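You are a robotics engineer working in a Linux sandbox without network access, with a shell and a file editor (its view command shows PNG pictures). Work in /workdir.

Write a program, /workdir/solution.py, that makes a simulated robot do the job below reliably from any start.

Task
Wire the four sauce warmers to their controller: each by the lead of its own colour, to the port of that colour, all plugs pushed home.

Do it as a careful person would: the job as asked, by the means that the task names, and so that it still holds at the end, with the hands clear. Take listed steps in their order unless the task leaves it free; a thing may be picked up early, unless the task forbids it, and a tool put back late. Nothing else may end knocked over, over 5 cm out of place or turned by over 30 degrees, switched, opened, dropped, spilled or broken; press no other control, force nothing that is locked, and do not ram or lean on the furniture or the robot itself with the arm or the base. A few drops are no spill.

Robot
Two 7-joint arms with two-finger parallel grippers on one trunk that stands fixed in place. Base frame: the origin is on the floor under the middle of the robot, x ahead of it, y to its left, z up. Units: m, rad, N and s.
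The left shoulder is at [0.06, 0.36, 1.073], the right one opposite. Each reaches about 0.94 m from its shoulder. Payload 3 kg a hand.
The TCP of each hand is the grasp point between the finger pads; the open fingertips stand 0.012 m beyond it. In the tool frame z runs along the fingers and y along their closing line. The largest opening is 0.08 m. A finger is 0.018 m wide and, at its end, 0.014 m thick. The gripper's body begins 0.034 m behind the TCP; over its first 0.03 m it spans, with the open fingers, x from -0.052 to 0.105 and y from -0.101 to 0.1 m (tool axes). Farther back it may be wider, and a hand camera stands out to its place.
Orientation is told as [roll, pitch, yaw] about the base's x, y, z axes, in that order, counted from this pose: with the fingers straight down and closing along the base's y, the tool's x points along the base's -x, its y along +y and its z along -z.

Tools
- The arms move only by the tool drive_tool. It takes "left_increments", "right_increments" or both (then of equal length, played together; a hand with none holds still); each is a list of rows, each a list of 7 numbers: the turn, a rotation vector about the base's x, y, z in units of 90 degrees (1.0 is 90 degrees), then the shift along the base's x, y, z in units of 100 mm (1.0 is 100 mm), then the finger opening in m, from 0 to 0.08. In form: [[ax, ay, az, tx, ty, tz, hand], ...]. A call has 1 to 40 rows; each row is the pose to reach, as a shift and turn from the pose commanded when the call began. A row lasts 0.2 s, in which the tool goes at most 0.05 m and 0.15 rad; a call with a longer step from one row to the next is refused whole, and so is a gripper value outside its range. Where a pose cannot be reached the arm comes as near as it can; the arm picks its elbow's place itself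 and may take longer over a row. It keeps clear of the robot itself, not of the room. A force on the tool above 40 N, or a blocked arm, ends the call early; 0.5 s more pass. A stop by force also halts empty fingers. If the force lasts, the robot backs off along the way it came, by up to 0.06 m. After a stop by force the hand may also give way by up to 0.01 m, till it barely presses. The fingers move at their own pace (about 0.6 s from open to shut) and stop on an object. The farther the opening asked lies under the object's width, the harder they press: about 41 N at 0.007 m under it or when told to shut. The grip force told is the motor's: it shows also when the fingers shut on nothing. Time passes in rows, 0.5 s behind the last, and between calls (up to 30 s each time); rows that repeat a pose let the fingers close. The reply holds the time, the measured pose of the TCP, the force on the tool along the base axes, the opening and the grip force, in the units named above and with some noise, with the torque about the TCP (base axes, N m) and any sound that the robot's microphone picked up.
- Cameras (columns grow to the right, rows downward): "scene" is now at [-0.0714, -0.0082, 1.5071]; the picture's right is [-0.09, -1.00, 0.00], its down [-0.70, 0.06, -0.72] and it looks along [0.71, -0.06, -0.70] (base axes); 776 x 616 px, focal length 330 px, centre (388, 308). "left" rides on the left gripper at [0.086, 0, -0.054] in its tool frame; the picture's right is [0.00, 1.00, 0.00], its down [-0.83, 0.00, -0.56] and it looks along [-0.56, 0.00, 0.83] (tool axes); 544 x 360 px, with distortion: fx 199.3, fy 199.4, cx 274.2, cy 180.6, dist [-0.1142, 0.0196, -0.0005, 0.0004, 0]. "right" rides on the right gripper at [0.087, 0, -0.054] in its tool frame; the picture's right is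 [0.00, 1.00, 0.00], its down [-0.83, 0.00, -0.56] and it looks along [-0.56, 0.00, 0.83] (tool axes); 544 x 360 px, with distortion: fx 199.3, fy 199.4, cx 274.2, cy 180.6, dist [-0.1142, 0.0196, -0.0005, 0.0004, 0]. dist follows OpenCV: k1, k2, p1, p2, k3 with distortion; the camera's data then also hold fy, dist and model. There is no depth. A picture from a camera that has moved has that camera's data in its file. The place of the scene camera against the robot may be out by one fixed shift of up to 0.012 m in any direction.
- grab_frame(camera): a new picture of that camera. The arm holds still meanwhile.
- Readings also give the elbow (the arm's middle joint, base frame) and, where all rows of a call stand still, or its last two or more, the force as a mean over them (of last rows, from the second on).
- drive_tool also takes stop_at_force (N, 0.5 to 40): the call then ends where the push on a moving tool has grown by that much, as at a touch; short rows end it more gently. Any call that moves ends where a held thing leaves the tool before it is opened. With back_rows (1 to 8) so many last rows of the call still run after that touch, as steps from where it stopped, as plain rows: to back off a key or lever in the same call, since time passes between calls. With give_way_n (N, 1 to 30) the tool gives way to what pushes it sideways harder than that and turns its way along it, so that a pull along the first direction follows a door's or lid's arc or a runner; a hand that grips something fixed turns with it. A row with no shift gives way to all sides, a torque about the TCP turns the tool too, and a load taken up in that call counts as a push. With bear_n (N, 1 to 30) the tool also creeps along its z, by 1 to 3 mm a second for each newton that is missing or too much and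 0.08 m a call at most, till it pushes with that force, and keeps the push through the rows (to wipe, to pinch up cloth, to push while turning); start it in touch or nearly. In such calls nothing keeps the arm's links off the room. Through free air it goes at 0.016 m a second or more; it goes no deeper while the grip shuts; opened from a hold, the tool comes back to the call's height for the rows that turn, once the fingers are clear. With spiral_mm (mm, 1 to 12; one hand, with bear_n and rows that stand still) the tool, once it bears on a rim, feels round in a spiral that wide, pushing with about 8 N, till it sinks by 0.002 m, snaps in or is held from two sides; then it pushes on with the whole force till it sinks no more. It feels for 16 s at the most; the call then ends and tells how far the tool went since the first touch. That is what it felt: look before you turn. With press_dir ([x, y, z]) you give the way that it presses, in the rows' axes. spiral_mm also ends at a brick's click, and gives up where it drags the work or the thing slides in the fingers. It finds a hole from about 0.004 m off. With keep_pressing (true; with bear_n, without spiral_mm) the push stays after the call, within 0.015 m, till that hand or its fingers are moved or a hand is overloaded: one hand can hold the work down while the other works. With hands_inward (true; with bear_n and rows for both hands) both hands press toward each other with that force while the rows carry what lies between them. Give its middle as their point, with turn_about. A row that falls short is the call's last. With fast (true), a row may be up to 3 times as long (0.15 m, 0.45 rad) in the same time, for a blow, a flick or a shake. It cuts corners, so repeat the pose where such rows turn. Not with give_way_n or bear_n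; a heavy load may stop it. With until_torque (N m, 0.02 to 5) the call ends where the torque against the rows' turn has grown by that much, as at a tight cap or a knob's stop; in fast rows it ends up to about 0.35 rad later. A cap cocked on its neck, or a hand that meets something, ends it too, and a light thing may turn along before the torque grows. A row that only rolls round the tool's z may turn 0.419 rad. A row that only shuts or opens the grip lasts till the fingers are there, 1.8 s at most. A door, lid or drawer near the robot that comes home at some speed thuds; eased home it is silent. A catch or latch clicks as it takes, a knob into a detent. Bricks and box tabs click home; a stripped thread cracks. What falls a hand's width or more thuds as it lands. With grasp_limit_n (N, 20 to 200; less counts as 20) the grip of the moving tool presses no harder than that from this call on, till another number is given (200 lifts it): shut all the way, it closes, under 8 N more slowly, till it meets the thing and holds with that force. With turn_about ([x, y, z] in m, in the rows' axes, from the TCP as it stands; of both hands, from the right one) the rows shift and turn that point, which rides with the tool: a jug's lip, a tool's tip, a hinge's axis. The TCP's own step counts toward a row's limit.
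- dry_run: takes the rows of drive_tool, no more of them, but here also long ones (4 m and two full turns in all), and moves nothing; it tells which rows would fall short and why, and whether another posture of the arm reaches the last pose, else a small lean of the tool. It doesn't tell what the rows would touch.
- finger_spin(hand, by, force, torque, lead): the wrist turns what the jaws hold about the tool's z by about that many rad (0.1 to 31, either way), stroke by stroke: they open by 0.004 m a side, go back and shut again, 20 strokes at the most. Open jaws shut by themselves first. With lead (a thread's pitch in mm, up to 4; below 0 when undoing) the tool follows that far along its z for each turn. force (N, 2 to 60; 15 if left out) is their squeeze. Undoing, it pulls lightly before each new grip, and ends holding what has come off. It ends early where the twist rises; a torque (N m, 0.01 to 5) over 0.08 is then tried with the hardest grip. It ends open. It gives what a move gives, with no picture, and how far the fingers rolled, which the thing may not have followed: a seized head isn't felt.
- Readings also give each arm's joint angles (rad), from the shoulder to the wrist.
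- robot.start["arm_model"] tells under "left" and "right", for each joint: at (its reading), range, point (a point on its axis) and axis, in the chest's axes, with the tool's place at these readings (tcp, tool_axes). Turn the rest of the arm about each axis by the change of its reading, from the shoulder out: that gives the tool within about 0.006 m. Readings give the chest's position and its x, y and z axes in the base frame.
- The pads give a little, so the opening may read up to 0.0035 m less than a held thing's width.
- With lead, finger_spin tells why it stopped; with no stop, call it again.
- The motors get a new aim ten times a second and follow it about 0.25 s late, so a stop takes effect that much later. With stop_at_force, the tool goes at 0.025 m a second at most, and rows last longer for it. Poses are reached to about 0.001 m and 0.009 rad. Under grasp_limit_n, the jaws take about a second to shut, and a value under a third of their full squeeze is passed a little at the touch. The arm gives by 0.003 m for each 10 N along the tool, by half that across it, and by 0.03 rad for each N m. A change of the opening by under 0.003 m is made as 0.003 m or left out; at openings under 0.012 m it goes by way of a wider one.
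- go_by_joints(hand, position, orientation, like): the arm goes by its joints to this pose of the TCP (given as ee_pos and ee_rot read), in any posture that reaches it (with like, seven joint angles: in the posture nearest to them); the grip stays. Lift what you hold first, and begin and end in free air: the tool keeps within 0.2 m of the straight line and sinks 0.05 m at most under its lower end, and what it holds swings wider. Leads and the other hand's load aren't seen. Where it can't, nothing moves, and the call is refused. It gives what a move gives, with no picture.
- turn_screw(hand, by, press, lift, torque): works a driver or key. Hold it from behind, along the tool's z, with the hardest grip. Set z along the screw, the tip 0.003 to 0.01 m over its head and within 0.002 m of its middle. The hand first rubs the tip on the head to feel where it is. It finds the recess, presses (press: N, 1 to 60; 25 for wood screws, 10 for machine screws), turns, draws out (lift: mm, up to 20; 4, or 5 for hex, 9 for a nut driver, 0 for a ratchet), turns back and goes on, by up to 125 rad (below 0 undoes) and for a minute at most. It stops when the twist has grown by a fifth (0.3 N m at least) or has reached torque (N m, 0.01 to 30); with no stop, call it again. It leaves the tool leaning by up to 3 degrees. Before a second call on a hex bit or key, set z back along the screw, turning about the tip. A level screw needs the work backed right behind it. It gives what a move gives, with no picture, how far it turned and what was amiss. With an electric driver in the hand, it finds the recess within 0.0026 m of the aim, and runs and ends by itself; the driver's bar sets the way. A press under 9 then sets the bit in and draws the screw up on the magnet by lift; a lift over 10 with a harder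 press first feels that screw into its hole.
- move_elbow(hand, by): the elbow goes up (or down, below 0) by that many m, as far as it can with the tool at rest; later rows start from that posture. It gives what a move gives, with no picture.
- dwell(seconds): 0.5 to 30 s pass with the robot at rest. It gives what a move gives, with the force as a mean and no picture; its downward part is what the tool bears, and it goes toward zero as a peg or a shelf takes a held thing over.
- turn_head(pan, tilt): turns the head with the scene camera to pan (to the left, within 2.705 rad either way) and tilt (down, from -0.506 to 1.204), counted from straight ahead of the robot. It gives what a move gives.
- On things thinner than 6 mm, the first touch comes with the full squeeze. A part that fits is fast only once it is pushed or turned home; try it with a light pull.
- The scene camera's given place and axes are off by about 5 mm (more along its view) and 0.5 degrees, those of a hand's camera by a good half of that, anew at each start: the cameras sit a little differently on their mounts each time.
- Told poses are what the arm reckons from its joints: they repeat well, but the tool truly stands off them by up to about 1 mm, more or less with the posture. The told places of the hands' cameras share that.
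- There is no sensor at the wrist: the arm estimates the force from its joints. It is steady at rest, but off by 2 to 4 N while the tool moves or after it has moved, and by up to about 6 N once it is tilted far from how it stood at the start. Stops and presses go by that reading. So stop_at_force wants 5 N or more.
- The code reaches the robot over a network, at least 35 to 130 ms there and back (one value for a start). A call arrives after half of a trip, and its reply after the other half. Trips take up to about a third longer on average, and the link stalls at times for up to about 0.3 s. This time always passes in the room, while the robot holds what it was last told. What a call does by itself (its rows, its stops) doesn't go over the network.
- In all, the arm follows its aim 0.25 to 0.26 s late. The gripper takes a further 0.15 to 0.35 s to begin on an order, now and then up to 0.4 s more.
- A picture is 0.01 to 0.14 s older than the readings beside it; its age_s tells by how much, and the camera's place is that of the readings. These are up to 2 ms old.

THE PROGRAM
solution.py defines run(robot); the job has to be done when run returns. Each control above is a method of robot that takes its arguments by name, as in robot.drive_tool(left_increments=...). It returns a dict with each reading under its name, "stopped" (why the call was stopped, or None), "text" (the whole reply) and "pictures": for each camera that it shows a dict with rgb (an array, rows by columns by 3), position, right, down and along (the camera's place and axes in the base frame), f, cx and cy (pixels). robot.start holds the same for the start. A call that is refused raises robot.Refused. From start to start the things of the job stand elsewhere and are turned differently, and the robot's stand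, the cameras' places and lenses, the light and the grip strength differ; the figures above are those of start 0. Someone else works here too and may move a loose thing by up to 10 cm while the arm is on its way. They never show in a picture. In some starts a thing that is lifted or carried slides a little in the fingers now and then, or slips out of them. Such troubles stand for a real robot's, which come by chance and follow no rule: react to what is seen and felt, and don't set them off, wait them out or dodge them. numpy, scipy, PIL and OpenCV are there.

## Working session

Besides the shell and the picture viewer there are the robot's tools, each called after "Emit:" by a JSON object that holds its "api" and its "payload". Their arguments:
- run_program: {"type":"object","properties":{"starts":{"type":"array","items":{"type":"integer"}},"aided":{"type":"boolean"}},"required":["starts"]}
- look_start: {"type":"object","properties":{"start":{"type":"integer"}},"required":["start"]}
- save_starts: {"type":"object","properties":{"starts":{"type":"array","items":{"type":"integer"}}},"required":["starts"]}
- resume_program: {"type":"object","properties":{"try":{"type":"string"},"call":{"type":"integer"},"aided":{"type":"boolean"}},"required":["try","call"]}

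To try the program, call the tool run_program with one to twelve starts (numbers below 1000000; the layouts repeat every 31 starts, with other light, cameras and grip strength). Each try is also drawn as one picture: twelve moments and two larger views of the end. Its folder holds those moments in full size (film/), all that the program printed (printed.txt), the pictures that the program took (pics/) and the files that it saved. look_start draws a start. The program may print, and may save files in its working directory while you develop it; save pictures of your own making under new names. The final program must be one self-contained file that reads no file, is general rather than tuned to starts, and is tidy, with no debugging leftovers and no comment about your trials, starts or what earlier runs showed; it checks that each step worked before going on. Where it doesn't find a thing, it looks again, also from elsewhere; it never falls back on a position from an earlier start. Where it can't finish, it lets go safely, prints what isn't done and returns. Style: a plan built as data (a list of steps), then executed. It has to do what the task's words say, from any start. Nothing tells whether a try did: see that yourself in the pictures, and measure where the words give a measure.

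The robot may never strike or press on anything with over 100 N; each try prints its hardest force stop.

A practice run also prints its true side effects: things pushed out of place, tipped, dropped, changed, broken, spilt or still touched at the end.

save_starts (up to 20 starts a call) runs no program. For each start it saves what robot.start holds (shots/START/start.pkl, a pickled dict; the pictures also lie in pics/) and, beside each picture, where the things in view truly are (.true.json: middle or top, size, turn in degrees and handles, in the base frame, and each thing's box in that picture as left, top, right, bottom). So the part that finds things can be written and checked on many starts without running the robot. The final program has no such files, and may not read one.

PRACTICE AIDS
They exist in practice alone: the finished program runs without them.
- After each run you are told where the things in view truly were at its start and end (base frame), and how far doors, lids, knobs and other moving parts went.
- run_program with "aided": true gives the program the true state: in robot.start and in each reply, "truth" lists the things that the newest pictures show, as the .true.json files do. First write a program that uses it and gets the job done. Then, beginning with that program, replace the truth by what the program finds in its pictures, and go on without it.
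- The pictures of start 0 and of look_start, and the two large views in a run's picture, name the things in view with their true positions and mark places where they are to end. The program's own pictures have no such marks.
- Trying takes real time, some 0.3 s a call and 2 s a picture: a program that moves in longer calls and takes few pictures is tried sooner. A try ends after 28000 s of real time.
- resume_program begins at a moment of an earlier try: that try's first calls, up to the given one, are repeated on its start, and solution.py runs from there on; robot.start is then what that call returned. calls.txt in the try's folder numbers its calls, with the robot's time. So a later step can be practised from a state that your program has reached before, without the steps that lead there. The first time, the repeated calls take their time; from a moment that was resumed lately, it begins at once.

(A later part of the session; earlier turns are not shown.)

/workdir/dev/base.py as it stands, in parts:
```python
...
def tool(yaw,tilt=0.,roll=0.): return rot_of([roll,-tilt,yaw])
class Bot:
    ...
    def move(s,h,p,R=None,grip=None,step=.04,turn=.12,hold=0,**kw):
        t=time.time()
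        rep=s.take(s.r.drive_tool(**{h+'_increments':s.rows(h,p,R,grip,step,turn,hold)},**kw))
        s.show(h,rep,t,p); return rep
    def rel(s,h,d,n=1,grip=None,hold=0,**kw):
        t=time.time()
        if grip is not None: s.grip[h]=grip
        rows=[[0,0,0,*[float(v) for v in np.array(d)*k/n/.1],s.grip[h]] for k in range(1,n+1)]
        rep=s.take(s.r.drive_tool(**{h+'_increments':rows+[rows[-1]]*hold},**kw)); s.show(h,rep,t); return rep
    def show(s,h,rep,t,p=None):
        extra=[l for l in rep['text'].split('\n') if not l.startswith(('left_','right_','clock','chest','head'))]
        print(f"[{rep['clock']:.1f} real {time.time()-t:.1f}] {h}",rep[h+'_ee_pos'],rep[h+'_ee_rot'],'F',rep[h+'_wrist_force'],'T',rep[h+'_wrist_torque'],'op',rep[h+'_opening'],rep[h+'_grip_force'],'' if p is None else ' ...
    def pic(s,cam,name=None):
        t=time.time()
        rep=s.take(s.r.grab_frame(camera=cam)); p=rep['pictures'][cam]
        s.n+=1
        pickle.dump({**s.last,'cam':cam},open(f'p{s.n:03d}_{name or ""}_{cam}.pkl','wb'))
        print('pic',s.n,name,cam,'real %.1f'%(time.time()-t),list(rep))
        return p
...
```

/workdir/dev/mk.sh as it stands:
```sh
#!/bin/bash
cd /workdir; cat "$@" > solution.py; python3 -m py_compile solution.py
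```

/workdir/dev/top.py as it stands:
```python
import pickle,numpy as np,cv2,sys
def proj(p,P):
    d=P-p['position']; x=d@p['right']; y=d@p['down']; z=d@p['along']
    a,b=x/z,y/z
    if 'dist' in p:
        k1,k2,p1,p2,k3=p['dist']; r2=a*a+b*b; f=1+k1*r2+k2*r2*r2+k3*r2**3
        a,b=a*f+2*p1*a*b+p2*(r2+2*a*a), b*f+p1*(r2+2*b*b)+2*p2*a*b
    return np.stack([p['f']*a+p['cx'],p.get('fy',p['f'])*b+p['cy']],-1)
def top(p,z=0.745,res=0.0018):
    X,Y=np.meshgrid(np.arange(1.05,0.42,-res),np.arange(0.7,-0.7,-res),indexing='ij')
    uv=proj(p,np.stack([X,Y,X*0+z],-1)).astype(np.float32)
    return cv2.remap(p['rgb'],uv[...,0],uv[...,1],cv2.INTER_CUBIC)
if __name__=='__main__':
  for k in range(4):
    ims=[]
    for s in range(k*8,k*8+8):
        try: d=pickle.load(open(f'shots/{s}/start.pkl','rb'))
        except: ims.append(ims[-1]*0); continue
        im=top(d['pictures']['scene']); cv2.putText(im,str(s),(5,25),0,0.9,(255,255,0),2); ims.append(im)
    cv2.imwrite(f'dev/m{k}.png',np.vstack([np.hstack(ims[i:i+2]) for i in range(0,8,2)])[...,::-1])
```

Emit:
{"api": "run_program", "payload": {"starts": [2], "aided": true}}

```text
start 2: the program ran to its end; ended at 30 s after 33 calls; force stops 0; side effects: none; picture: runs/005_start2/film.png
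truly, at the start (base frame, m): red lead middle [0.58, -0.286, 0.742]; red plug middle [0.555, -0.137, 0.746], turned -74.0 degrees; red plug middle [0.599, -0.137, 0.746], turned 5.0 degrees; yellow lead middle [0.504, 0.263, 0.739]; yellow plug middle [0.545, 0.118, 0.746], turned -135.0 degrees; yellow plug middle [0.585, 0.136, 0.746], turned -154.0 degrees; green lead middle [0.692, -0.2, 0.742]; green plug middle [0.648, -0.056, 0.746], turned -147.0 degrees; green plug middle [0.692, -0.049, 0.746], turned 8.0 degrees; blue lead middle [0.617, 0.224, 0.742]; blue plug middle [0.67, 0.083, 0.746], turned -139.0 degrees; blue plug middle [0.709, 0.104, 0.746], turned 0.0 degrees; gravy warmer middle [0.764, 0.326, 0.808], turned -90.0 degrees; curry warmer middle [0.817, 0.183, 0.808], turned -91.0 degrees; pesto warmer middle [0.831, -0.195, 0.808], turned -90.0 degrees; cream warmer middle [0.864, -0.344, 0.808], turned -99.0 degrees
truly, at the end (base frame, m): red lead middle [0.58, -0.286, 0.742]; red plug middle [0.555, -0.137, 0.746], turned -74.0 degrees; red plug middle [0.599, -0.137, 0.746], turned 5.0 degrees; yellow lead middle [0.504, 0.263, 0.739]; yellow plug middle [0.545, 0.118, 0.746], turned -135.0 degrees; yellow plug middle [0.585, 0.136, 0.746], turned -154.0 degrees; green lead middle [0.692, -0.2, 0.742]; green plug middle [0.648, -0.056, 0.746], turned -147.0 degrees; green plug middle [0.692, -0.049, 0.746], turned 8.0 degrees; blue lead middle [0.617, 0.224, 0.742]; blue plug middle [0.67, 0.083, 0.746], turned -139.0 degrees; blue plug middle [0.709, 0.104, 0.746], turned 0.0 degrees; warmer controller middle [0.83, 0.003, 0.771], turned -92.0 degrees; pesto warmer middle [0.831, -0.195, 0.808], turned -90.0 degrees; curry warmer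 middle [0.817, 0.183, 0.808], turned -91.0 degrees; gravy warmer middle [0.764, 0.326, 0.808], turned -90.0 degrees
 z of: [2.094, -4.712]"] []
pic 8 box right real 0.4 ['stopped', 'text', 'taken', 'truth', 'pictures']
[13.8 real 0.7] right [0.6595, -0.0404, 0.88] [-0.002, 0.002, 0.004] F [1.1, 0.6, -1.5] T [-0.14, 0.24, 0.01] op 0.0801 0.1 err [-0.5 -0.4  0. ] None ["right joints allow a turn about the tool's z of: [2.094, -4.538]"] []
pic 9 box right real 0.4 ['stopped', 'text', 'taken', 'truth', 'pictures']
[17.3 real 1.8] right [0.6483, -0.0564, 0.8597] [-0.002, 0.0, 1.574] F [0.0, 0.8, 0.7] T [-0.12, 0.21, -0.11] op 0.0801 0.0 err [ 0.3 -0.4 -0.3] None ["right joints allow a turn about the tool's z of: [3.665, -3.142]"] []
pic 10 plug right real 0.6 ['stopped', 'text', 'taken', 'truth', 'pictures']
[18.3 real 0.6] right [0.6484, -0.0563, 0.7904] [-0.002, 0.0, 1.571] F [-0.9, -0.1, 1.5] T [-0.19, -0.12, -0.06] op 0.0801 0.1 err [ 0.4 -0.3  0.4] None ["right joints allow a turn about the tool's z of: [3.665, -3.142]"] []
pic 11 plug right real 0.4 ['stopped', 'text', 'taken', 'truth', 'pictures']
[19.4 real 0.6] right [0.6477, -0.0155, 0.7799] [0.0, 0.002, 1.571] F [-0.8, -1.5, 0.5] T [-0.03, -0.11, -0.01] op 0.0801 0.0 err [-0.3  0.5 -0.1] None ["right joints allow a turn about the tool's z of: [3.491, -3.142]"] []
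pic 12 plug right real 0.4 ['stopped', 'text', 'taken', 'truth', 'pictures']
[21.0 real 0.9] right [0.6478, -0.0564, 0.7799] [-0.002, -0.002, 1.564] F [-1.2, -0.6, 0.0] T [-0.16, -0.02, 0.0] op 0.024 0.0 err [-0.2 -0.4 -0.1] None ["right joints allow a turn about the tool's z of: [3.665, -3.142]"] []
pic 13 plug right real 0.4 ['stopped', 'text', 'taken', 'truth', 'pictures']
[25.1 real 2.2] right [0.6483, -0.0559, 0.7752] [0.006, 0.0, 0.004] F [0.9, -0.5, 1.1] T [-0.19, 0.09, -0.1] op 0.0801 0.0 err [0.3 0.1 0.2] None ["right joints allow a turn about the tool's z of: [2.094, -4.712]"] []
pic 14 plug right real 0.7 ['stopped', 'text', 'taken', 'truth', 'pictures']
[26.1 real 0.6] right [0.6978, -0.0563, 0.775] [-0.005, 0.001, -0.003] F [-0.6, -1.1, 0.1] T [-0.01, -0.14, 0.02] op 0.0801 0.1 err [-0.2 -0.3  0. ] None ["right joints allow a turn about the tool's z of: [1.92, -4.538]"] []
pic 15 plug right real 0.5 ['stopped', 'text', 'taken', 'truth', 'pictures']
[30.1 real 2.2] right [0.6483, -0.0551, 0.7794] [0.005, -0.002, 1.575] F [0.6, -1.2, 2.1] T [-0.02, 0.04, -0.23] op 0.0237 0.0 err [ 0.3  0.9 -0.6] None ["right joints allow a turn about the tool's z of: [3.665, -3.142]"] []
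pic 16 s scene real 1.0 ['stopped', 'text', 'taken', 'truth', 'pictures']
```

```bash
cd /workdir; ls . runs/005_start2 runs/005_start2/pics | head -90; head -5 runs/005_start2/printed.txt; cat > dev/mont.py <<'E'
import sys,pickle,cv2,numpy as np
def mont(ims,cols,out,labels=None,scale=1):
    h=max(i.shape[0] for i in ims); w=max(i.shape[1] for i in ims); L=[]
    for k,i in enumerate(ims):
        c=np.zeros((h,w,3),np.uint8); c[:i.shape[0],:i.shape[1]]=i
        if scale!=1: c=cv2.resize(c,None,fx=scale,fy=scale,interpolation=cv2.INTER_CUBIC if scale>1 else cv2.INTER_AREA)
        if labels: cv2.putText(c,str(labels[k]),(3,14),0,.45,(255,255,255),1)
        L.append(c)
    while len(L)%cols: L.append(L[0]*0)
    cv2.imwrite(out,np.vstack([np.hstack(L[i:i+cols]) for i in range(0,len(L),cols)])[...,::-1])
if __name__=='__main__':
    cols=int(sys.argv[1]); sc=float(sys.argv[2]); ims=[]
    for f in sys.argv[3:]:
        d=pickle.load(open(f,'rb')); im=d['pictures'][d['cam']]['rgb']
        ims.append(im[::-1,::-1] if d['cam']!='scene' else cv2.resize(im,(454,360)))
    mont(ims,cols,'/workdir/dev/a.png',[f.split('/')[-1] for f in sys.argv[3:]],sc)
E
python3 dev/mont.py 3 1 runs/005_start2/p00[1-9]*.pkl
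```

```text
.:
__pycache__
dev
pics
runs
shots
solution.py
start0

runs/005_start2:
calls.txt
film
film.png
p001_box_right.pkl
p002_box_right.pkl
p003_box_right.pkl
p004_box_right.pkl
p005_box_right.pkl
p006_box_right.pkl
p007_box_right.pkl
p008_box_right.pkl
p009_box_right.pkl
p010_plug_right.pkl
p011_plug_right.pkl
p012_plug_right.pkl
p013_plug_right.pkl
p014_plug_right.pkl
p015_plug_right.pkl
p016_s_scene.pkl
pics
printed.txt
solution.py

runs/005_start2/pics:
000_left.json
000_left.png
000_right.json
000_right.png
000_scene.json
000_scene.png
003_right.json
003_right.png
005_right.json
005_right.png
008_right.json
008_right.png
010_right.json
010_right.png
012_right.json
012_right.png
014_right.json
014_right.png
017_right.json
017_right.png
019_right.json
019_right.png
021_right.json
021_right.png
024_right.json
024_right.png
026_right.json
026_right.png
028_right.json
028_right.png
030_right.json
030_right.png
033_right.json
033_right.png
035_right.json
035_right.png
038_scene.json
038_scene.png
/workdir/runs/005_start2
<class 'list'>
[1.8 real 1.0] left [0.4996, 0.3496, 1.0] [-0.002, -0.004, 0.0] F [1.6, -1.8, -1.0] T [0.36, 0.2, -0.1] op 0.0801 0.2 err [-0.4 -0.4  0. ] None ["left joints allow a turn about the tool's z of: [3.84, -2.094]"] []
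[3.7 real 1.1] right [0.6794, -0.1944, 0.8606] [-0.002, 0.0, 0.0] F [1.0, -1.0, 0.3] T [-0.13, 0.2, -0.03] op 0.0801 0.0 err [-0.6  0.6  0.6] None ["right joints allow a turn about the tool's z of: [2.269, -4.363]"] []
pic 1 box right real 0.5 ['stopped', 'text', 'taken', 'truth', 'pictures']
```

View /workdir/dev/a.png

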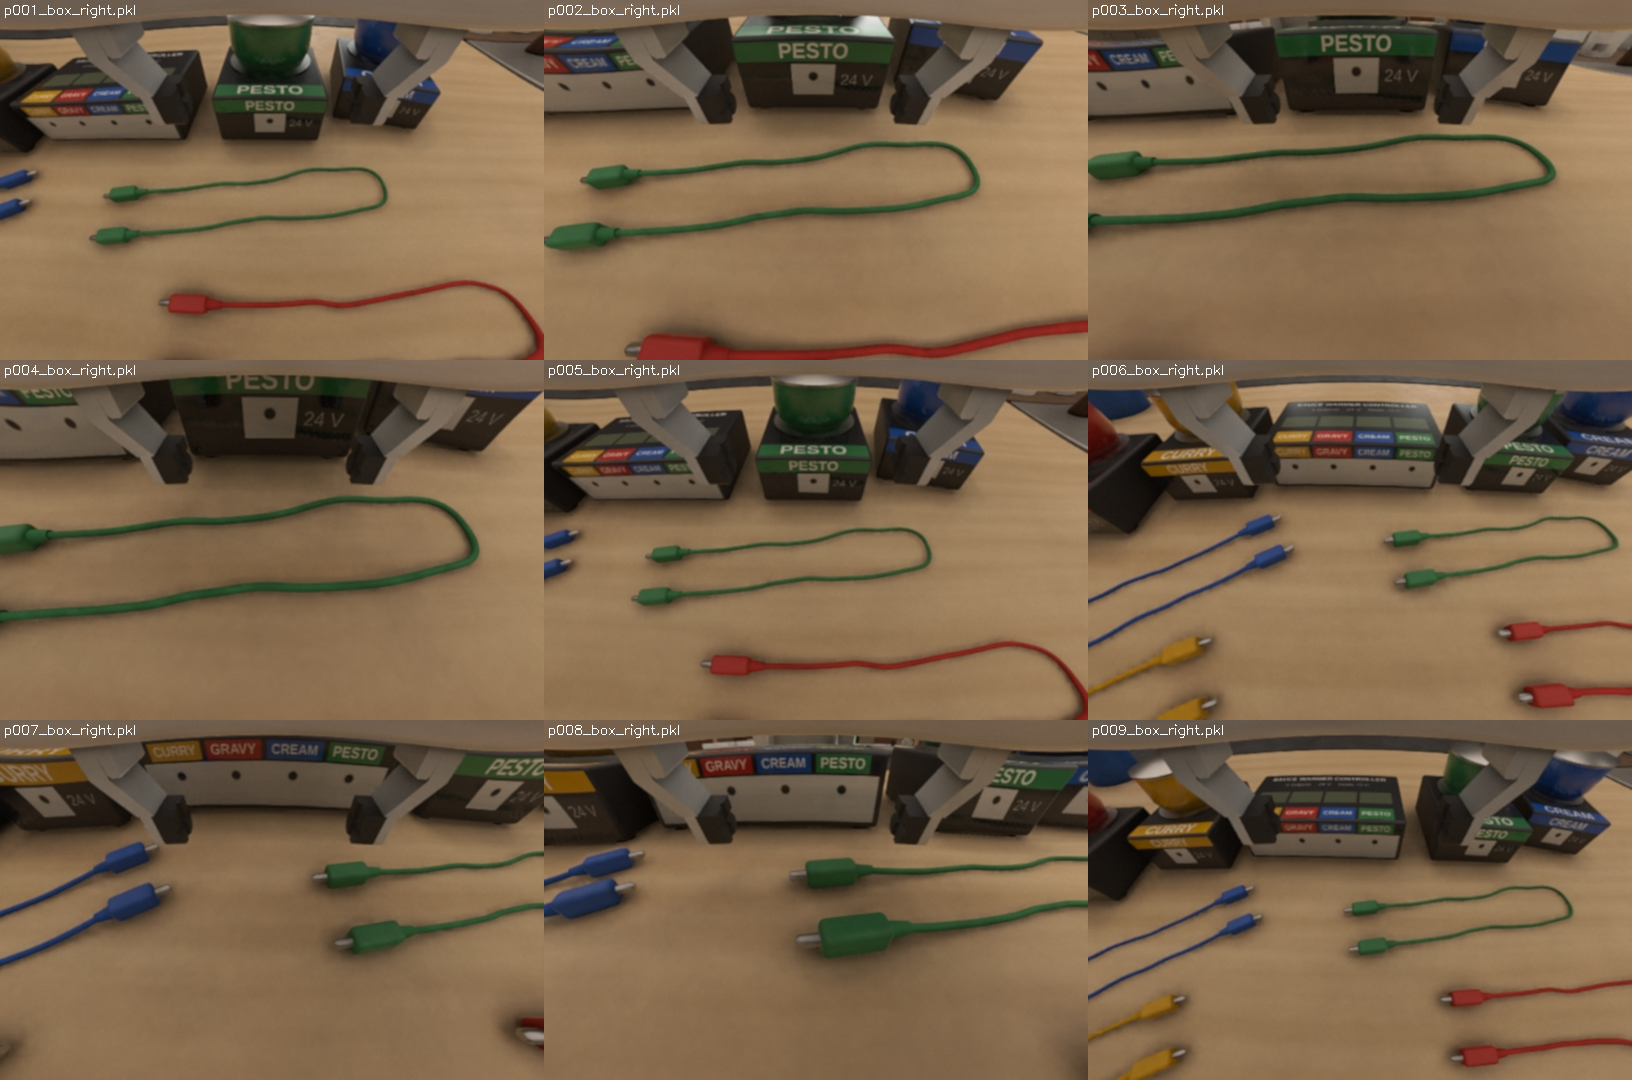

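```bash
cd /workdir; python3 dev/mont.py 2 1.5 runs/005_start2/p01[1-4]*.pkl
```

```text
(no output)
```

View /workdir/dev/a.png

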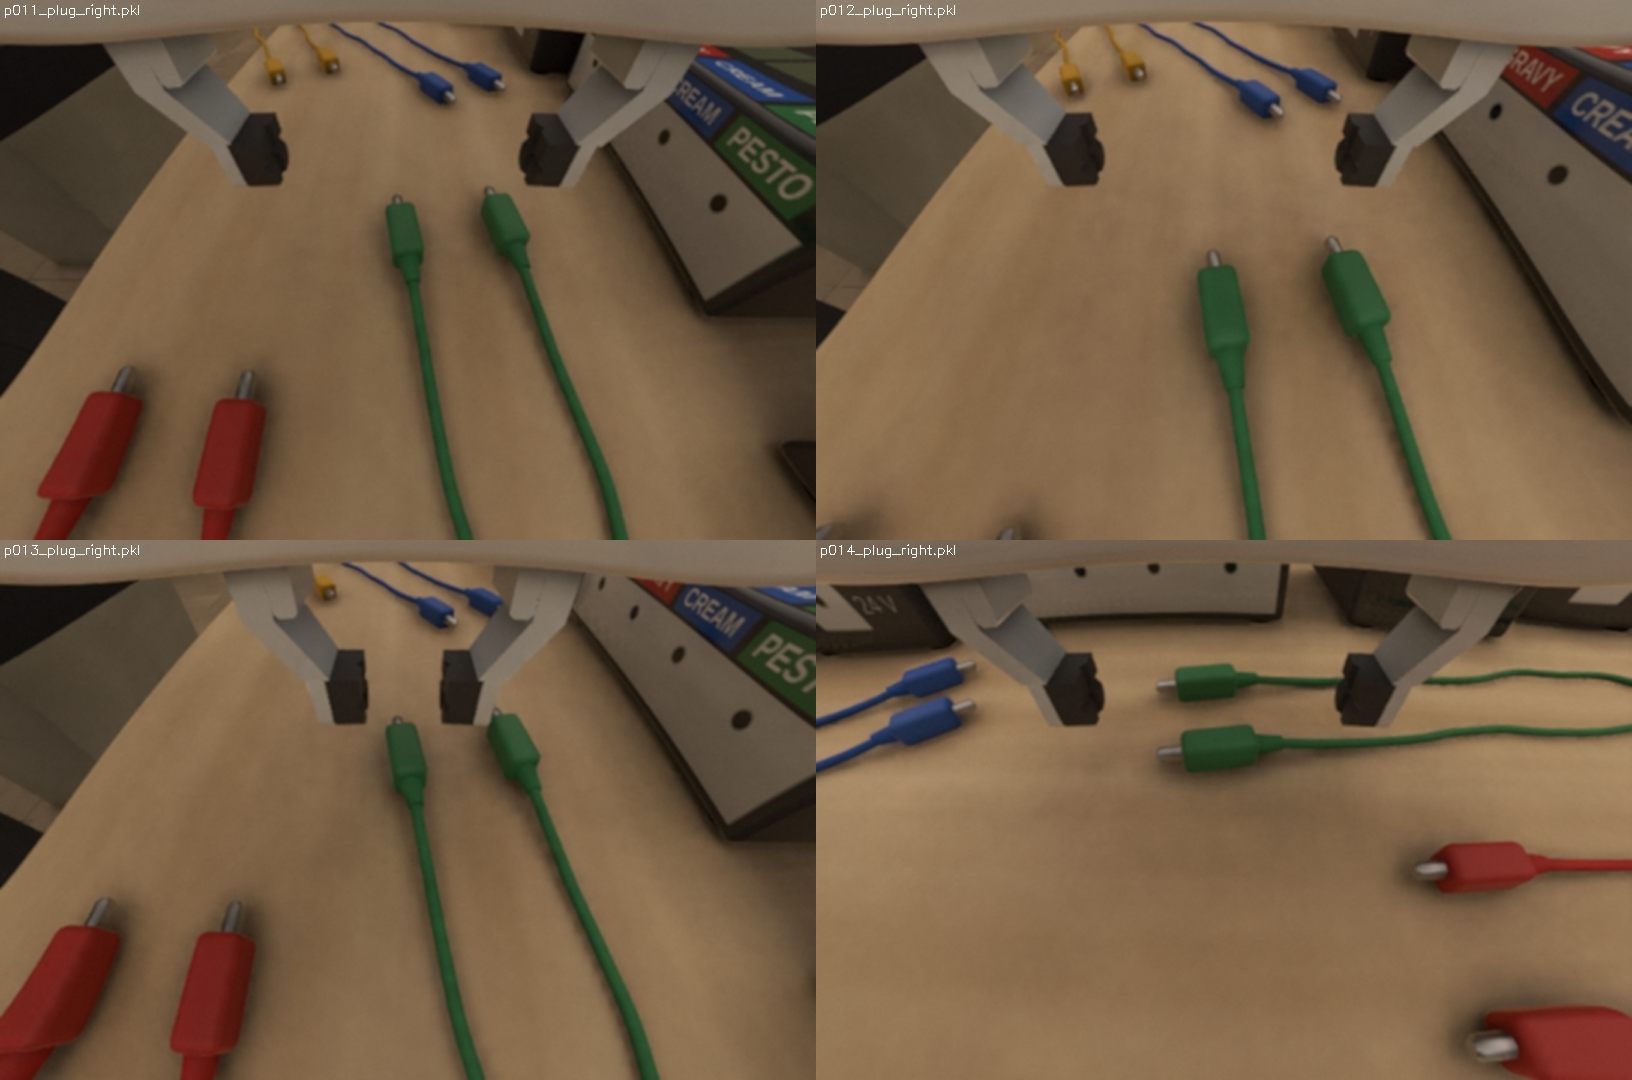

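```bash
cd /workdir; cat > dev/geo.py <<'E'
import pickle,numpy as np,cv2,glob,sys
sys.path.insert(0,'/workdir/dev')
from top import proj
from mont import mont
A=np.array
def load(f):
    f=glob.glob(f)[0]; d=pickle.load(open(f,'rb')); p=d['pictures'][d['cam']]; p['rd']=d; return p
def rays(p,uv):
    uv=np.array(uv,float).reshape(-1,1,2)
    K=A([[p['f'],0,p['cx']],[0,p.get('fy',p['f']),p['cy']],[0,0,1]])
    n=cv2.undistortPointsIter(uv,K,A(p.get('dist',np.zeros(5))),None,None,(3,50,1e-9)).reshape(-1,2)
    d=n[:,:1]*p['right']+n[:,1:]*p['down']+p['along']; return d/np.linalg.norm(d,axis=1,keepdims=True)
def tri(os,ds):
    M=sum(np.eye(3)-np.outer(d,d) for d in ds); b=sum((np.eye(3)-np.outer(d,d))@o for o,d in zip(os,ds)); X=np.linalg.solve(M,b)
    return X,[np.linalg.norm(np.cross(X-o,d))*1000 for o,d in zip(os,ds)]
def rect(p,o,ex,ey,ur,vr,res,grid=None):
    U,V=np.meshgrid(np.arange(*ur,res),np.arange(*vr,res))
    uv=proj(p,A(o)+U[...,None]*A(ex)+V[...,None]*A(ey)).astype(np.float32)
    im=cv2.remap(p['rgb'],uv[...,0],uv[...,1],cv2.INTER_CUBIC)
    if grid:
        for u in np.arange(np.ceil(ur[0]/grid),ur[1]/grid):
            x=int(round((u*grid-ur[0])/res)); im[::4,min(x,im.shape[1]-1)]=(255,255,255) if u else (255,0,255)
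        for v in np.arange(np.ceil(vr[0]/grid),vr[1]/grid):
            y=int(round((v*grid-vr[0])/res)); im[min(y,im.shape[0]-1),::4]=(255,255,255) if v else (255,0,255)
    return im
def dark(p,u,v,r=8):
    g=p['rgb'].astype(float).mean(2)
    for _ in range(4):
        a,b=int(round(u)),int(round(v)); w=g[b-r:b+r+1,a-r:a+r+1]; m=np.clip((np.median(w)+w.min())/2-w,0,None)
        Y,X=np.mgrid[b-r:b+r+1,a-r:a+r+1]; u,v=(m*X).sum()/m.sum(),(m*Y).sum()/m.sum()
    return u,v
E
python3 - <<'E'
import sys; sys.path.insert(0,'dev')
from geo import *
P={k:load(f'runs/005_start2/p{k:03d}*') for k in range(1,16)}
def T(obs,r=6):
    os=[];ds=[]
    for k,(x,y) in obs.items():
        x-=544*((k-1)%3);y-=360*((k-1)//3)
        uv=dark(P[k],543-x,359-y,r); os.append(P[k]['position']); ds.append(rays(P[k],uv)[0])
    X,e=tri(os,ds); print(X.round(4),np.round(e,2)); return X
w=T({1:(269,121),2:(813,76),3:(1356,72),4:(269,413)})
c1=T({6:(1296,467),7:(181,775),9:(1268,843)},4)
c2=T({6:(1333,467),7:(236,775),8:(731,790),9:(1298,843)},4)
c3=T({6:(1372,468),7:(292,776),8:(785,789),9:(1333,843)},4)
c4=T({6:(1411,469),7:(348,779),8:(843,789),9:(1371,843)},4)
a=np.radians(-2)
ims=[rect(P[2],w,[0,-1,0],[0,0,-1],(-.11,.11),(-.05,.05),.00025,.01),rect(P[7],(c2+c3)/2,[np.sin(a),-np.cos(a),0],[0,0,-1],(-.11,.11),(-.05,.05),.00025,.01),
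rect(P[6],(c2+c3)/2,[np.sin(a),-np.cos(a),0],[0,0,-1],(-.11,.11),(-.05,.05),.00025,.01),
rect(P[1],w,[0,-1,0],[0,0,-1],(-.11,.11),(-.05,.05),.00025,.01),
rect(P[12],[.648,-.056,.7465],[0,-1,0],[-1,0,0],(-.044,.044),(-.02,.02),.0001,.005),
rect(P[8],[.648,-.056,.7465],[0,-1,0],[-1,0,0],(-.044,.044),(-.02,.02),.0001,.005)]
mont(ims,2,'dev/a.png')
E
```

```text
[ 0.7612 -0.1959  0.7763] [0.31 0.14 0.4  0.52]
[0.7732 0.0722 0.7742] [1.89 0.62 1.57]
[0.7659 0.0261 0.7759] [0.16 0.74 0.68 0.28]
[ 0.7643 -0.0184  0.7759] [0.06 0.75 0.56 0.25]
[ 0.7627 -0.0627  0.776 ] [0.05 0.85 0.76 0.25]
```

View /workdir/dev/a.png

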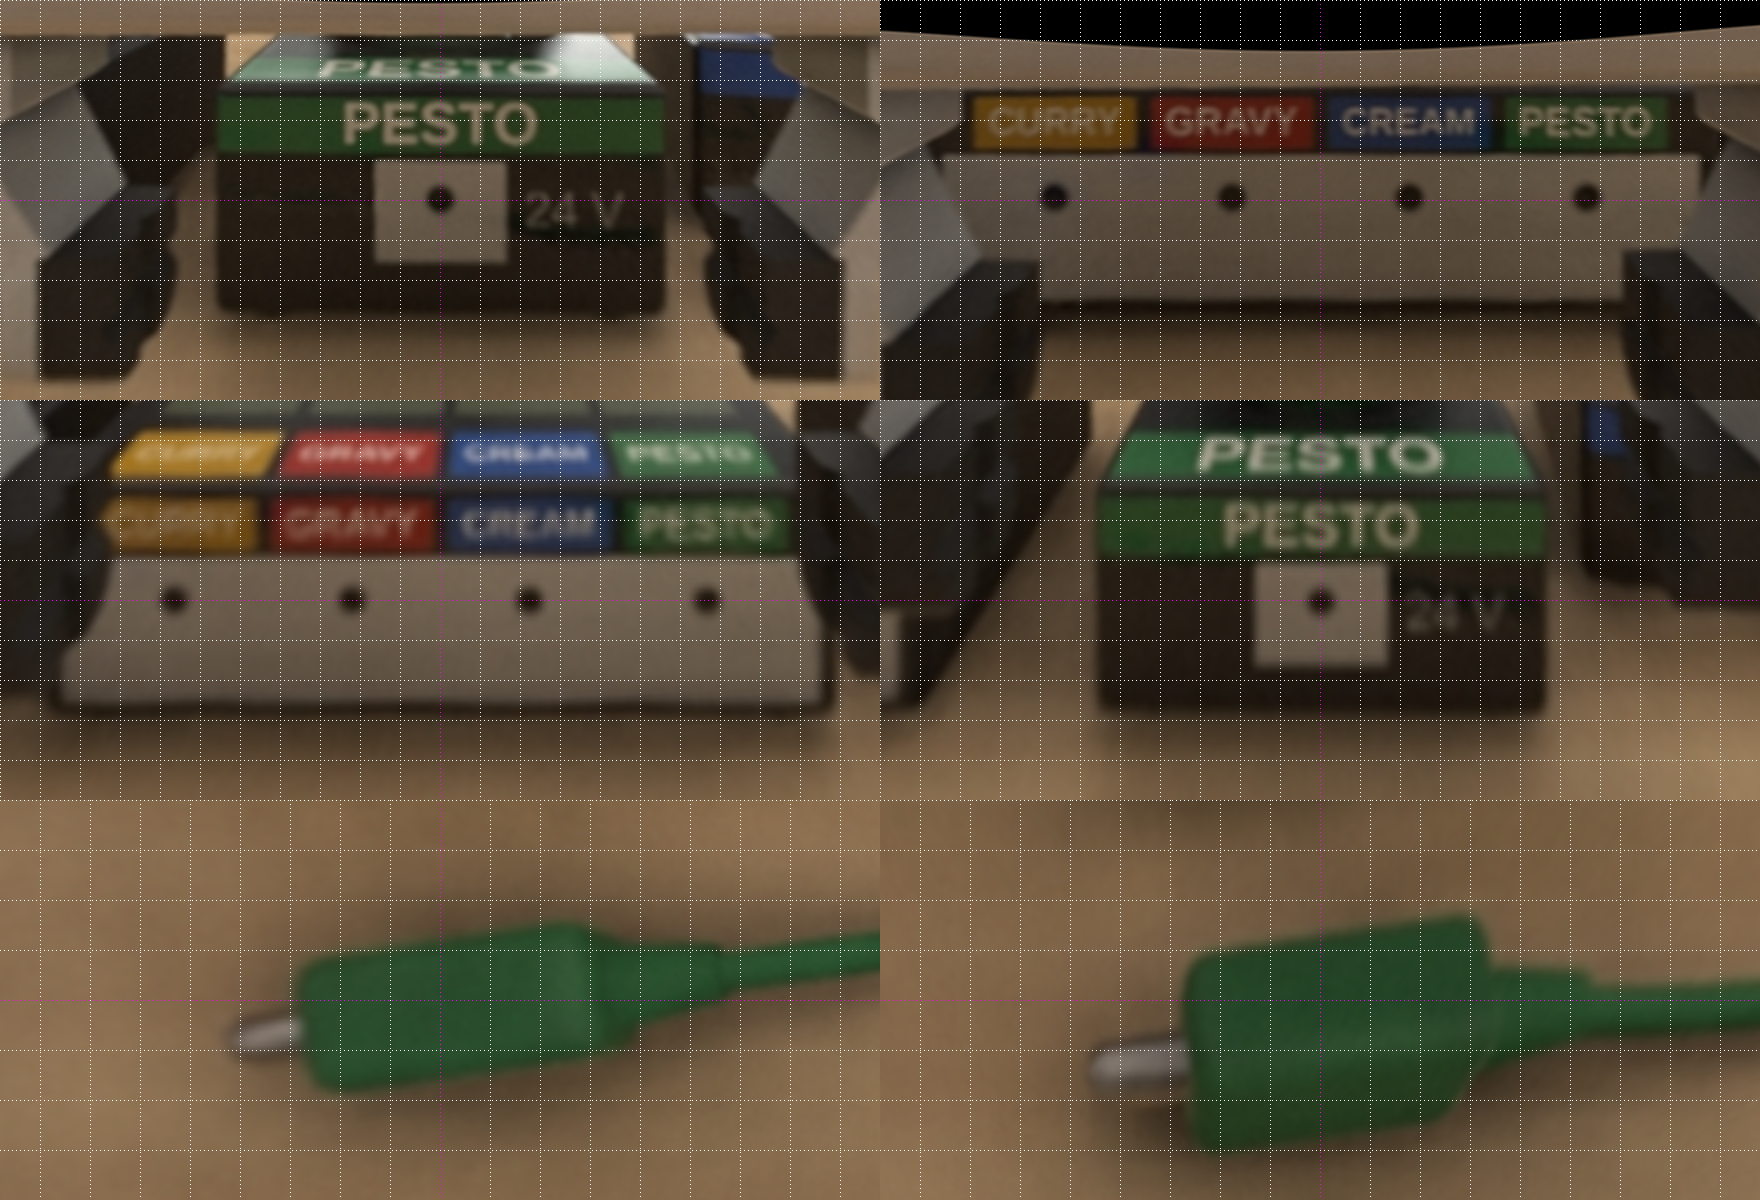

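```bash
cd /workdir; cat > dev/e2.py <<'E'
def run(robot):
    b=Bot(robot)
    h='right'
    tilt=.3
    yaw=math.radians(98)
    f=A([math.cos(yaw),math.sin(yaw),0])
    c=A([.648,-.056,.7465])
    # plug centre sits 6 mm beyond the TCP along the fingers
    z=tool(yaw,tilt)[:,2]
    g=c-0.004*z-0.000*f; g[2]=.7555
    b.move('left',[.5,.35,1.0],tool(0))
    b.move(h,g+[0,0,.06],tool(yaw,tilt),grip=.026)
    b.move(h,g+[0,0,.012],tool(yaw,tilt))
    b.move(h,g,tool(yaw,tilt),step=.004,stop_at_force=6); b.pic(h,'down')
    b.pic('scene','down')
    b.rel(h,[0,0,0],grip=0.,hold=3); b.pic(h,'shut')
    b.move(h,g+[0,0,.05],step=.02); b.pic(h,'lifted')
    hole=A([.766,-.195,.7755])
    off=g-c; off=Rot.from_euler('z',-yaw).apply(off)
    tcp=hole-A([.024,0,0])+off
    b.move(h,tcp+[-.06,0,.03],tool(0,tilt),step=.02); b.pic(h,'carry')
    b.move(h,tcp+[-.04,0,0],tool(0,tilt),step=.02); b.pic(h,'far')
    b.move(h,tcp+[-.008,0,0],tool(0,tilt),step=.01); b.pic(h,'near')
    b.move('left',[.62,.1,.86],tool(-math.pi/2,.4)); b.pic('left','side')
    b.move('left',[.63,-.04,.82],tool(-math.radians(70),.4)); b.pic('left','side')
    b.pic('scene','near')
E
dev/mk.sh dev/base.py dev/e2.py
```

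```text
(no output)
```

Emit:
{"api": "run_program", "payload": {"starts": [2], "aided": true}}

```text
start 2: the program ran to its end; ended at 22 s after 21 calls; force stops 0; side effects: sw green lead a is still touched; picture: runs/006_start2/film.png
truly, at the start (base frame, m): red lead middle [0.58, -0.286, 0.742]; red plug middle [0.555, -0.137, 0.746], turned -74.0 degrees; red plug middle [0.599, -0.137, 0.746], turned 5.0 degrees; yellow lead middle [0.504, 0.263, 0.739]; yellow plug middle [0.545, 0.118, 0.746], turned -135.0 degrees; yellow plug middle [0.585, 0.136, 0.746], turned -154.0 degrees; green lead middle [0.692, -0.2, 0.742]; green plug middle [0.648, -0.056, 0.746], turned -147.0 degrees; green plug middle [0.692, -0.049, 0.746], turned 8.0 degrees; blue lead middle [0.617, 0.224, 0.742]; blue plug middle [0.67, 0.083, 0.746], turned -139.0 degrees; blue plug middle [0.709, 0.104, 0.746], turned 0.0 degrees; gravy warmer middle [0.764, 0.326, 0.808], turned -90.0 degrees; curry warmer middle [0.817, 0.183, 0.808], turned -91.0 degrees; pesto warmer middle [0.831, -0.195, 0.808], turned -90.0 degrees; cream warmer middle [0.864, -0.344, 0.808], turned -99.0 degrees
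truly, at the end (base frame, m): red lead middle [0.58, -0.286, 0.742]; red plug middle [0.555, -0.137, 0.746], turned -74.0 degrees; red plug middle [0.599, -0.137, 0.746], turned 5.0 degrees; yellow lead middle [0.504, 0.263, 0.739]; yellow plug middle [0.545, 0.118, 0.746], turned -135.0 degrees; yellow plug middle [0.585, 0.136, 0.746], turned -154.0 degrees; green lead middle [0.684, -0.229, 0.748]; green plug middle [0.734, -0.196, 0.776], turned -60.0 degrees; green plug middle [0.692, -0.049, 0.746], turned 87.0 degrees; blue lead middle [0.617, 0.224, 0.742]; blue plug middle [0.67, 0.083, 0.746], turned -139.0 degrees; pesto warmer middle [0.831, -0.195, 0.808], turned -90.0 degrees; cream warmer middle [0.864, -0.344, 0.808], turned -99.0 degrees; warmer controller middle [0.83, 0.003, 0.771], turned -92.0 degrees; curry warmer middle [0.817, 0.183, 0.808], turned -91.0 degrees; gravy warmer middle [0.764, 0.326, 0.808], turned -90.0 degrees
 -0.0571, 0.7549] [0.002, -0.302, 1.71] F [-1.3, 1.1, 0.6] T [-0.24, -0.04, 0.01] op 0.0261 0.0 err [-0.3  0.1 -0.6] None ["right joints allow a turn about the tool's z of: [4.014, -2.793]"] []
pic 1 down right real 0.8 ['stopped', 'text', 'taken', 'truth', 'pictures']
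pic 2 down scene real 1.0 ['stopped', 'text', 'taken', 'truth', 'pictures']
[9.4 real 1.6] right [0.6481, -0.0569, 0.7552] [0.004, -0.293, 1.709] F [0.0, 0.8, -0.4] T [-0.2, 0.04, -0.1] op 0.012 44.7  None ["right joints allow a turn about the tool's z of: [4.014, -2.793]"] []
pic 3 shut right real 0.5 ['stopped', 'text', 'taken', 'truth', 'pictures']
[10.6 real 1.9] right [0.6478, -0.0575, 0.8056] [0.005, -0.293, 1.709] F [0.1, -0.9, -1.4] T [-0.06, 0.07, -0.09] op 0.012 45.4 err [-0.4 -0.3  0.1] None ["right joints allow a turn about the tool's z of: [4.014, -2.793]"] []
pic 4 lifted right real 0.6 ['stopped', 'text', 'taken', 'truth', 'pictures']
[14.3 real 7.8] right [0.6807, -0.1949, 0.8154] [-0.009, -0.3, 0.002] F [-0.7, 1.4, 1.1] T [-0.31, 0.1, -0.02] op 0.0123 45.1 err [-0.1  0.1  0.9] None ["right joints allow a turn about the tool's z of: [2.443, -4.712]"] []
pic 5 carry right real 1.0 ['stopped', 'text', 'taken', 'truth', 'pictures']
[15.4 real 2.1] right [0.701, -0.1951, 0.7836] [0.005, -0.302, -0.002] F [-0.8, -0.4, 0.3] T [-0.04, 0.15, -0.01] op 0.0123 44.6 err [ 0.2 -0.1 -0.9] None ["right joints allow a turn about the tool's z of: [2.443, -4.712]"] []
pic 6 far right real 0.6 ['stopped', 'text', 'taken', 'truth', 'pictures']
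[16.9 real 3.4] right [0.7329, -0.1955, 0.7839] [-0.002, -0.299, 0.0] F [-1.2, 0.9, 1.0] T [-0.28, 0.02, -0.1] op 0.0123 45.7 err [ 0.1 -0.5 -0.6] None ["right joints allow a turn about the tool's z of: [2.443, -4.538]"] []
pic 7 near right real 0.7 ['stopped', 'text', 'taken', 'truth', 'pictures']
[20.3 real 6.7] left [0.6207, 0.0998, 0.8602] [0.004, -0.4, -1.576] F [-0.7, -1.0, 0.4] T [0.23, -0.4, -0.07] op 0.0801 0.1 err [ 0.7 -0.2  0.2] None ["left joints allow a turn about the tool's z of: [2.967, -4.014]"] []
pic 8 side left real 1.2 ['stopped', 'text', 'taken', 'truth', 'pictures']
[21.8 real 2.6] left [0.6299, -0.0387, 0.8196] [-0.001, -0.4, -1.22] F [1.3, -0.8, 1.3] T [0.26, 0.16, -0.01] op 0.0801 0.1 err [-0.1  1.3 -0.4] None ["left joints allow a turn about the tool's z of: [1.222, -0.349]"] []
pic 9 side left real 0.9 ['stopped', 'text', 'taken', 'truth', 'pictures']
pic 10 near scene real 1.0 ['stopped', 'text', 'taken', 'truth', 'pictures']
```

```bash
cd /workdir; python3 dev/mont.py 3 1.15 runs/006_start2/p00[13-9]*.pkl runs/006_start2/p010*
```

```text
(no output)
```

View /workdir/dev/a.png

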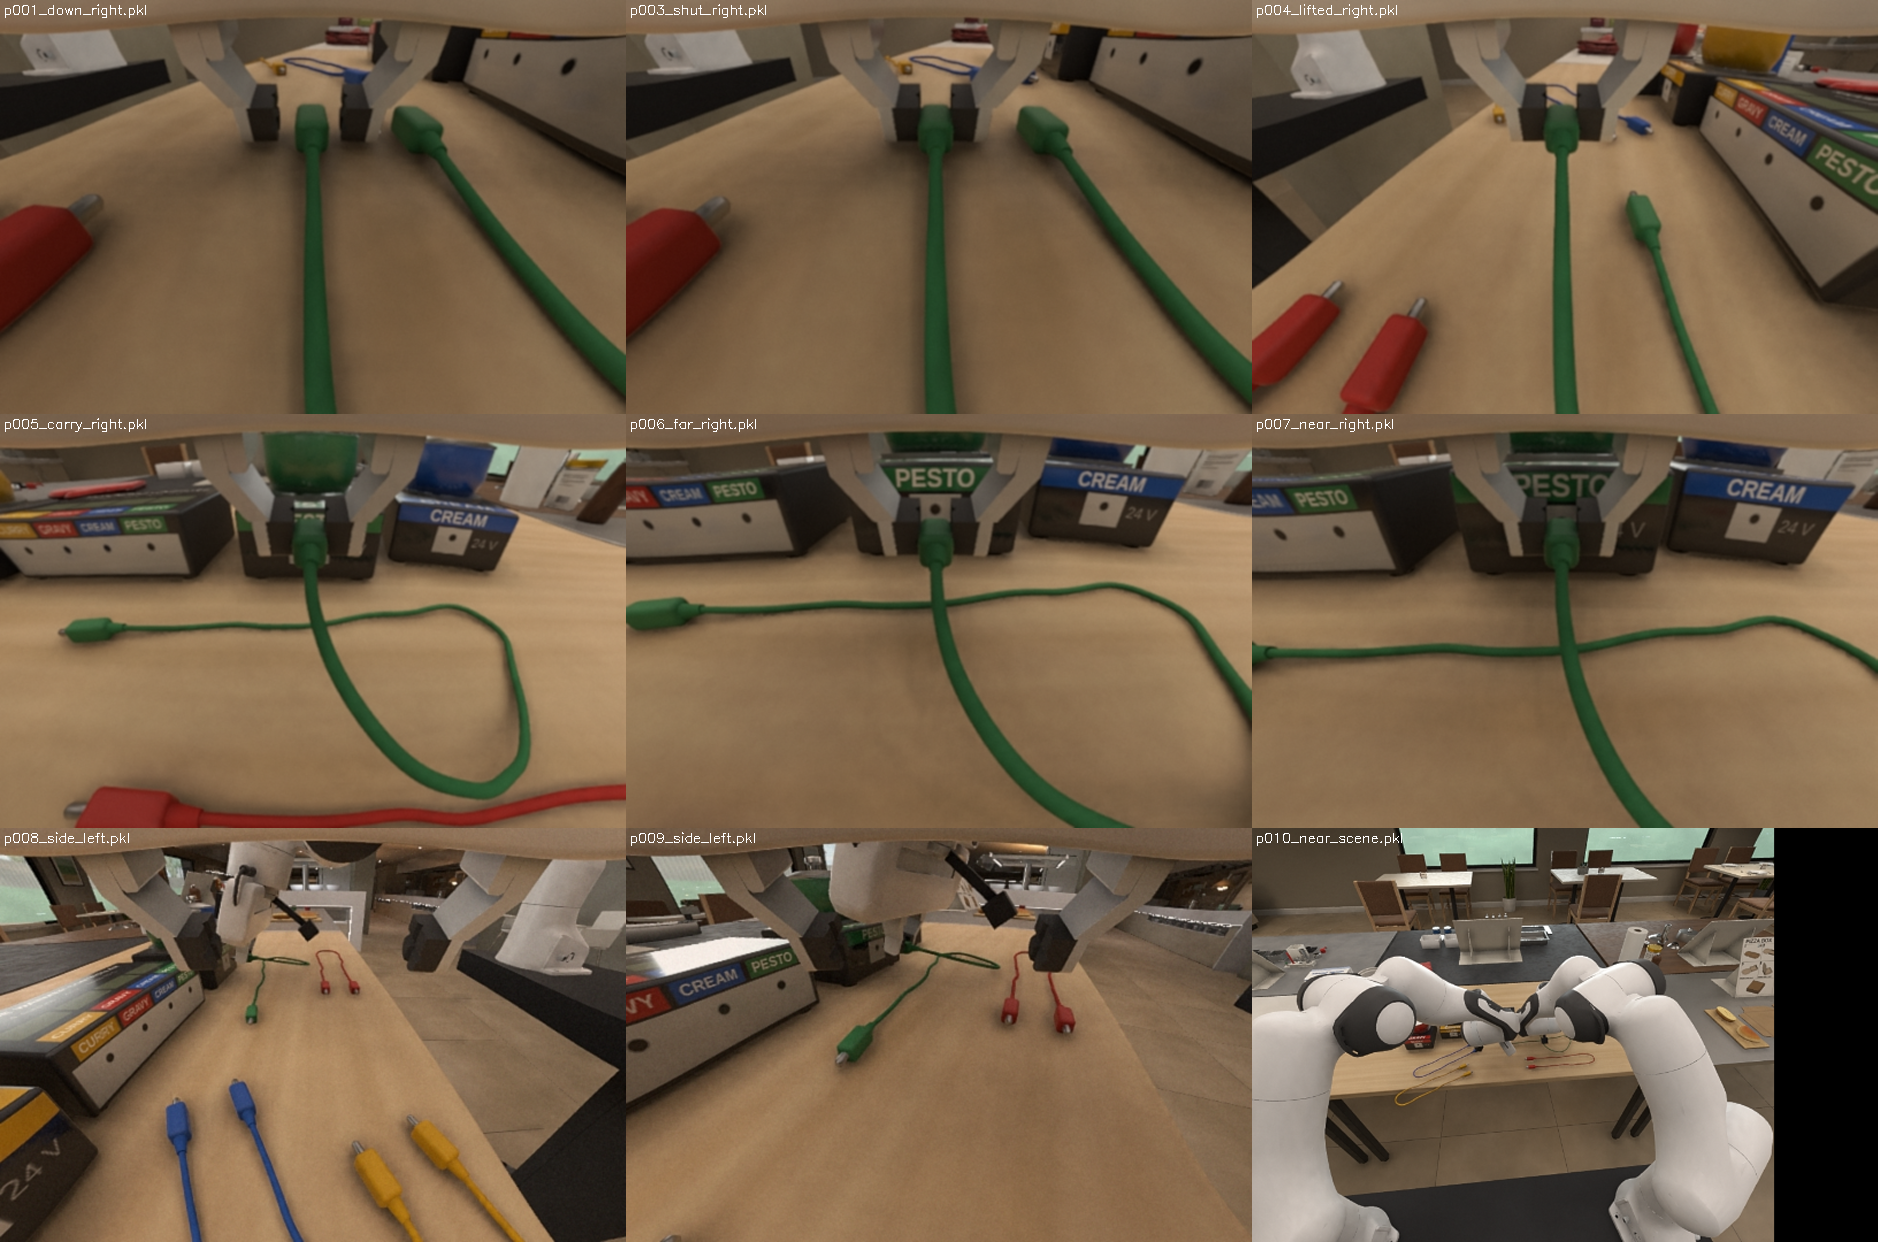

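View /workdir/runs/006_start2/film.png

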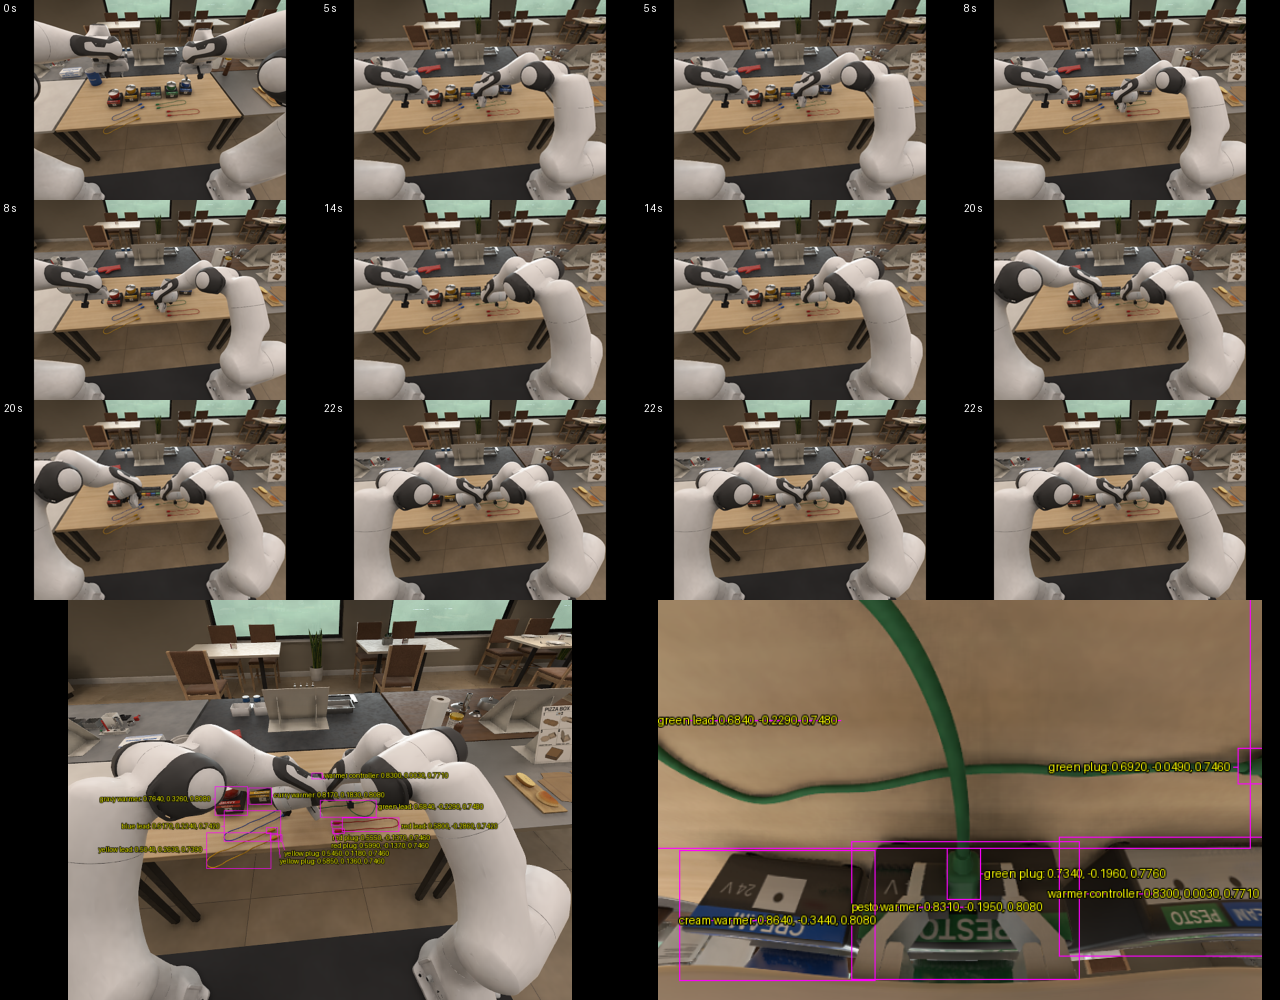

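```bash
cd /workdir; cat runs/006_start2/calls.txt | cut -c1-150 | tail -8; cat > dev/e3.py <<'E'
def tr(b,names=('green plug','pesto warmer')):
    print('   ',[(t['name'],t['centre'],t.get('yaw'),t.get('tilt')) for t in b.last['truth'] if t['name'] in names])
def run(robot):
    b=Bot(robot); b.grip['right']=0.
    h='right'
    for k in range(15):
        r=b.rel(h,[.002,0,0],hold=2)
        if k%3==2: b.pic(h,'push'); tr(b)
        if r['stopped'] or r[h+'_wrist_force'][0]<-30: break
    b.pic('left','side')
    for k in range(10):
        r=b.rel(h,[-.002,0,0],hold=2)
        if r[h+'_wrist_force'][0]>4: break
    b.pic(h,'pull'); tr(b)
    b.pic('left','side')
E
sed -i "s/if not l.startswith(('left_'/if 'joints allow' not in l and not l.startswith(('left_'/" dev/base.py; dev/mk.sh dev/base.py dev/e3.py
```

```text
14 15.5 s grab_frame
15 16.9 s drive_tool
16 16.9 s grab_frame
17 20.3 s drive_tool
18 20.4 s grab_frame
19 21.8 s drive_tool
20 21.8 s grab_frame
21 21.9 s grab_frame
```

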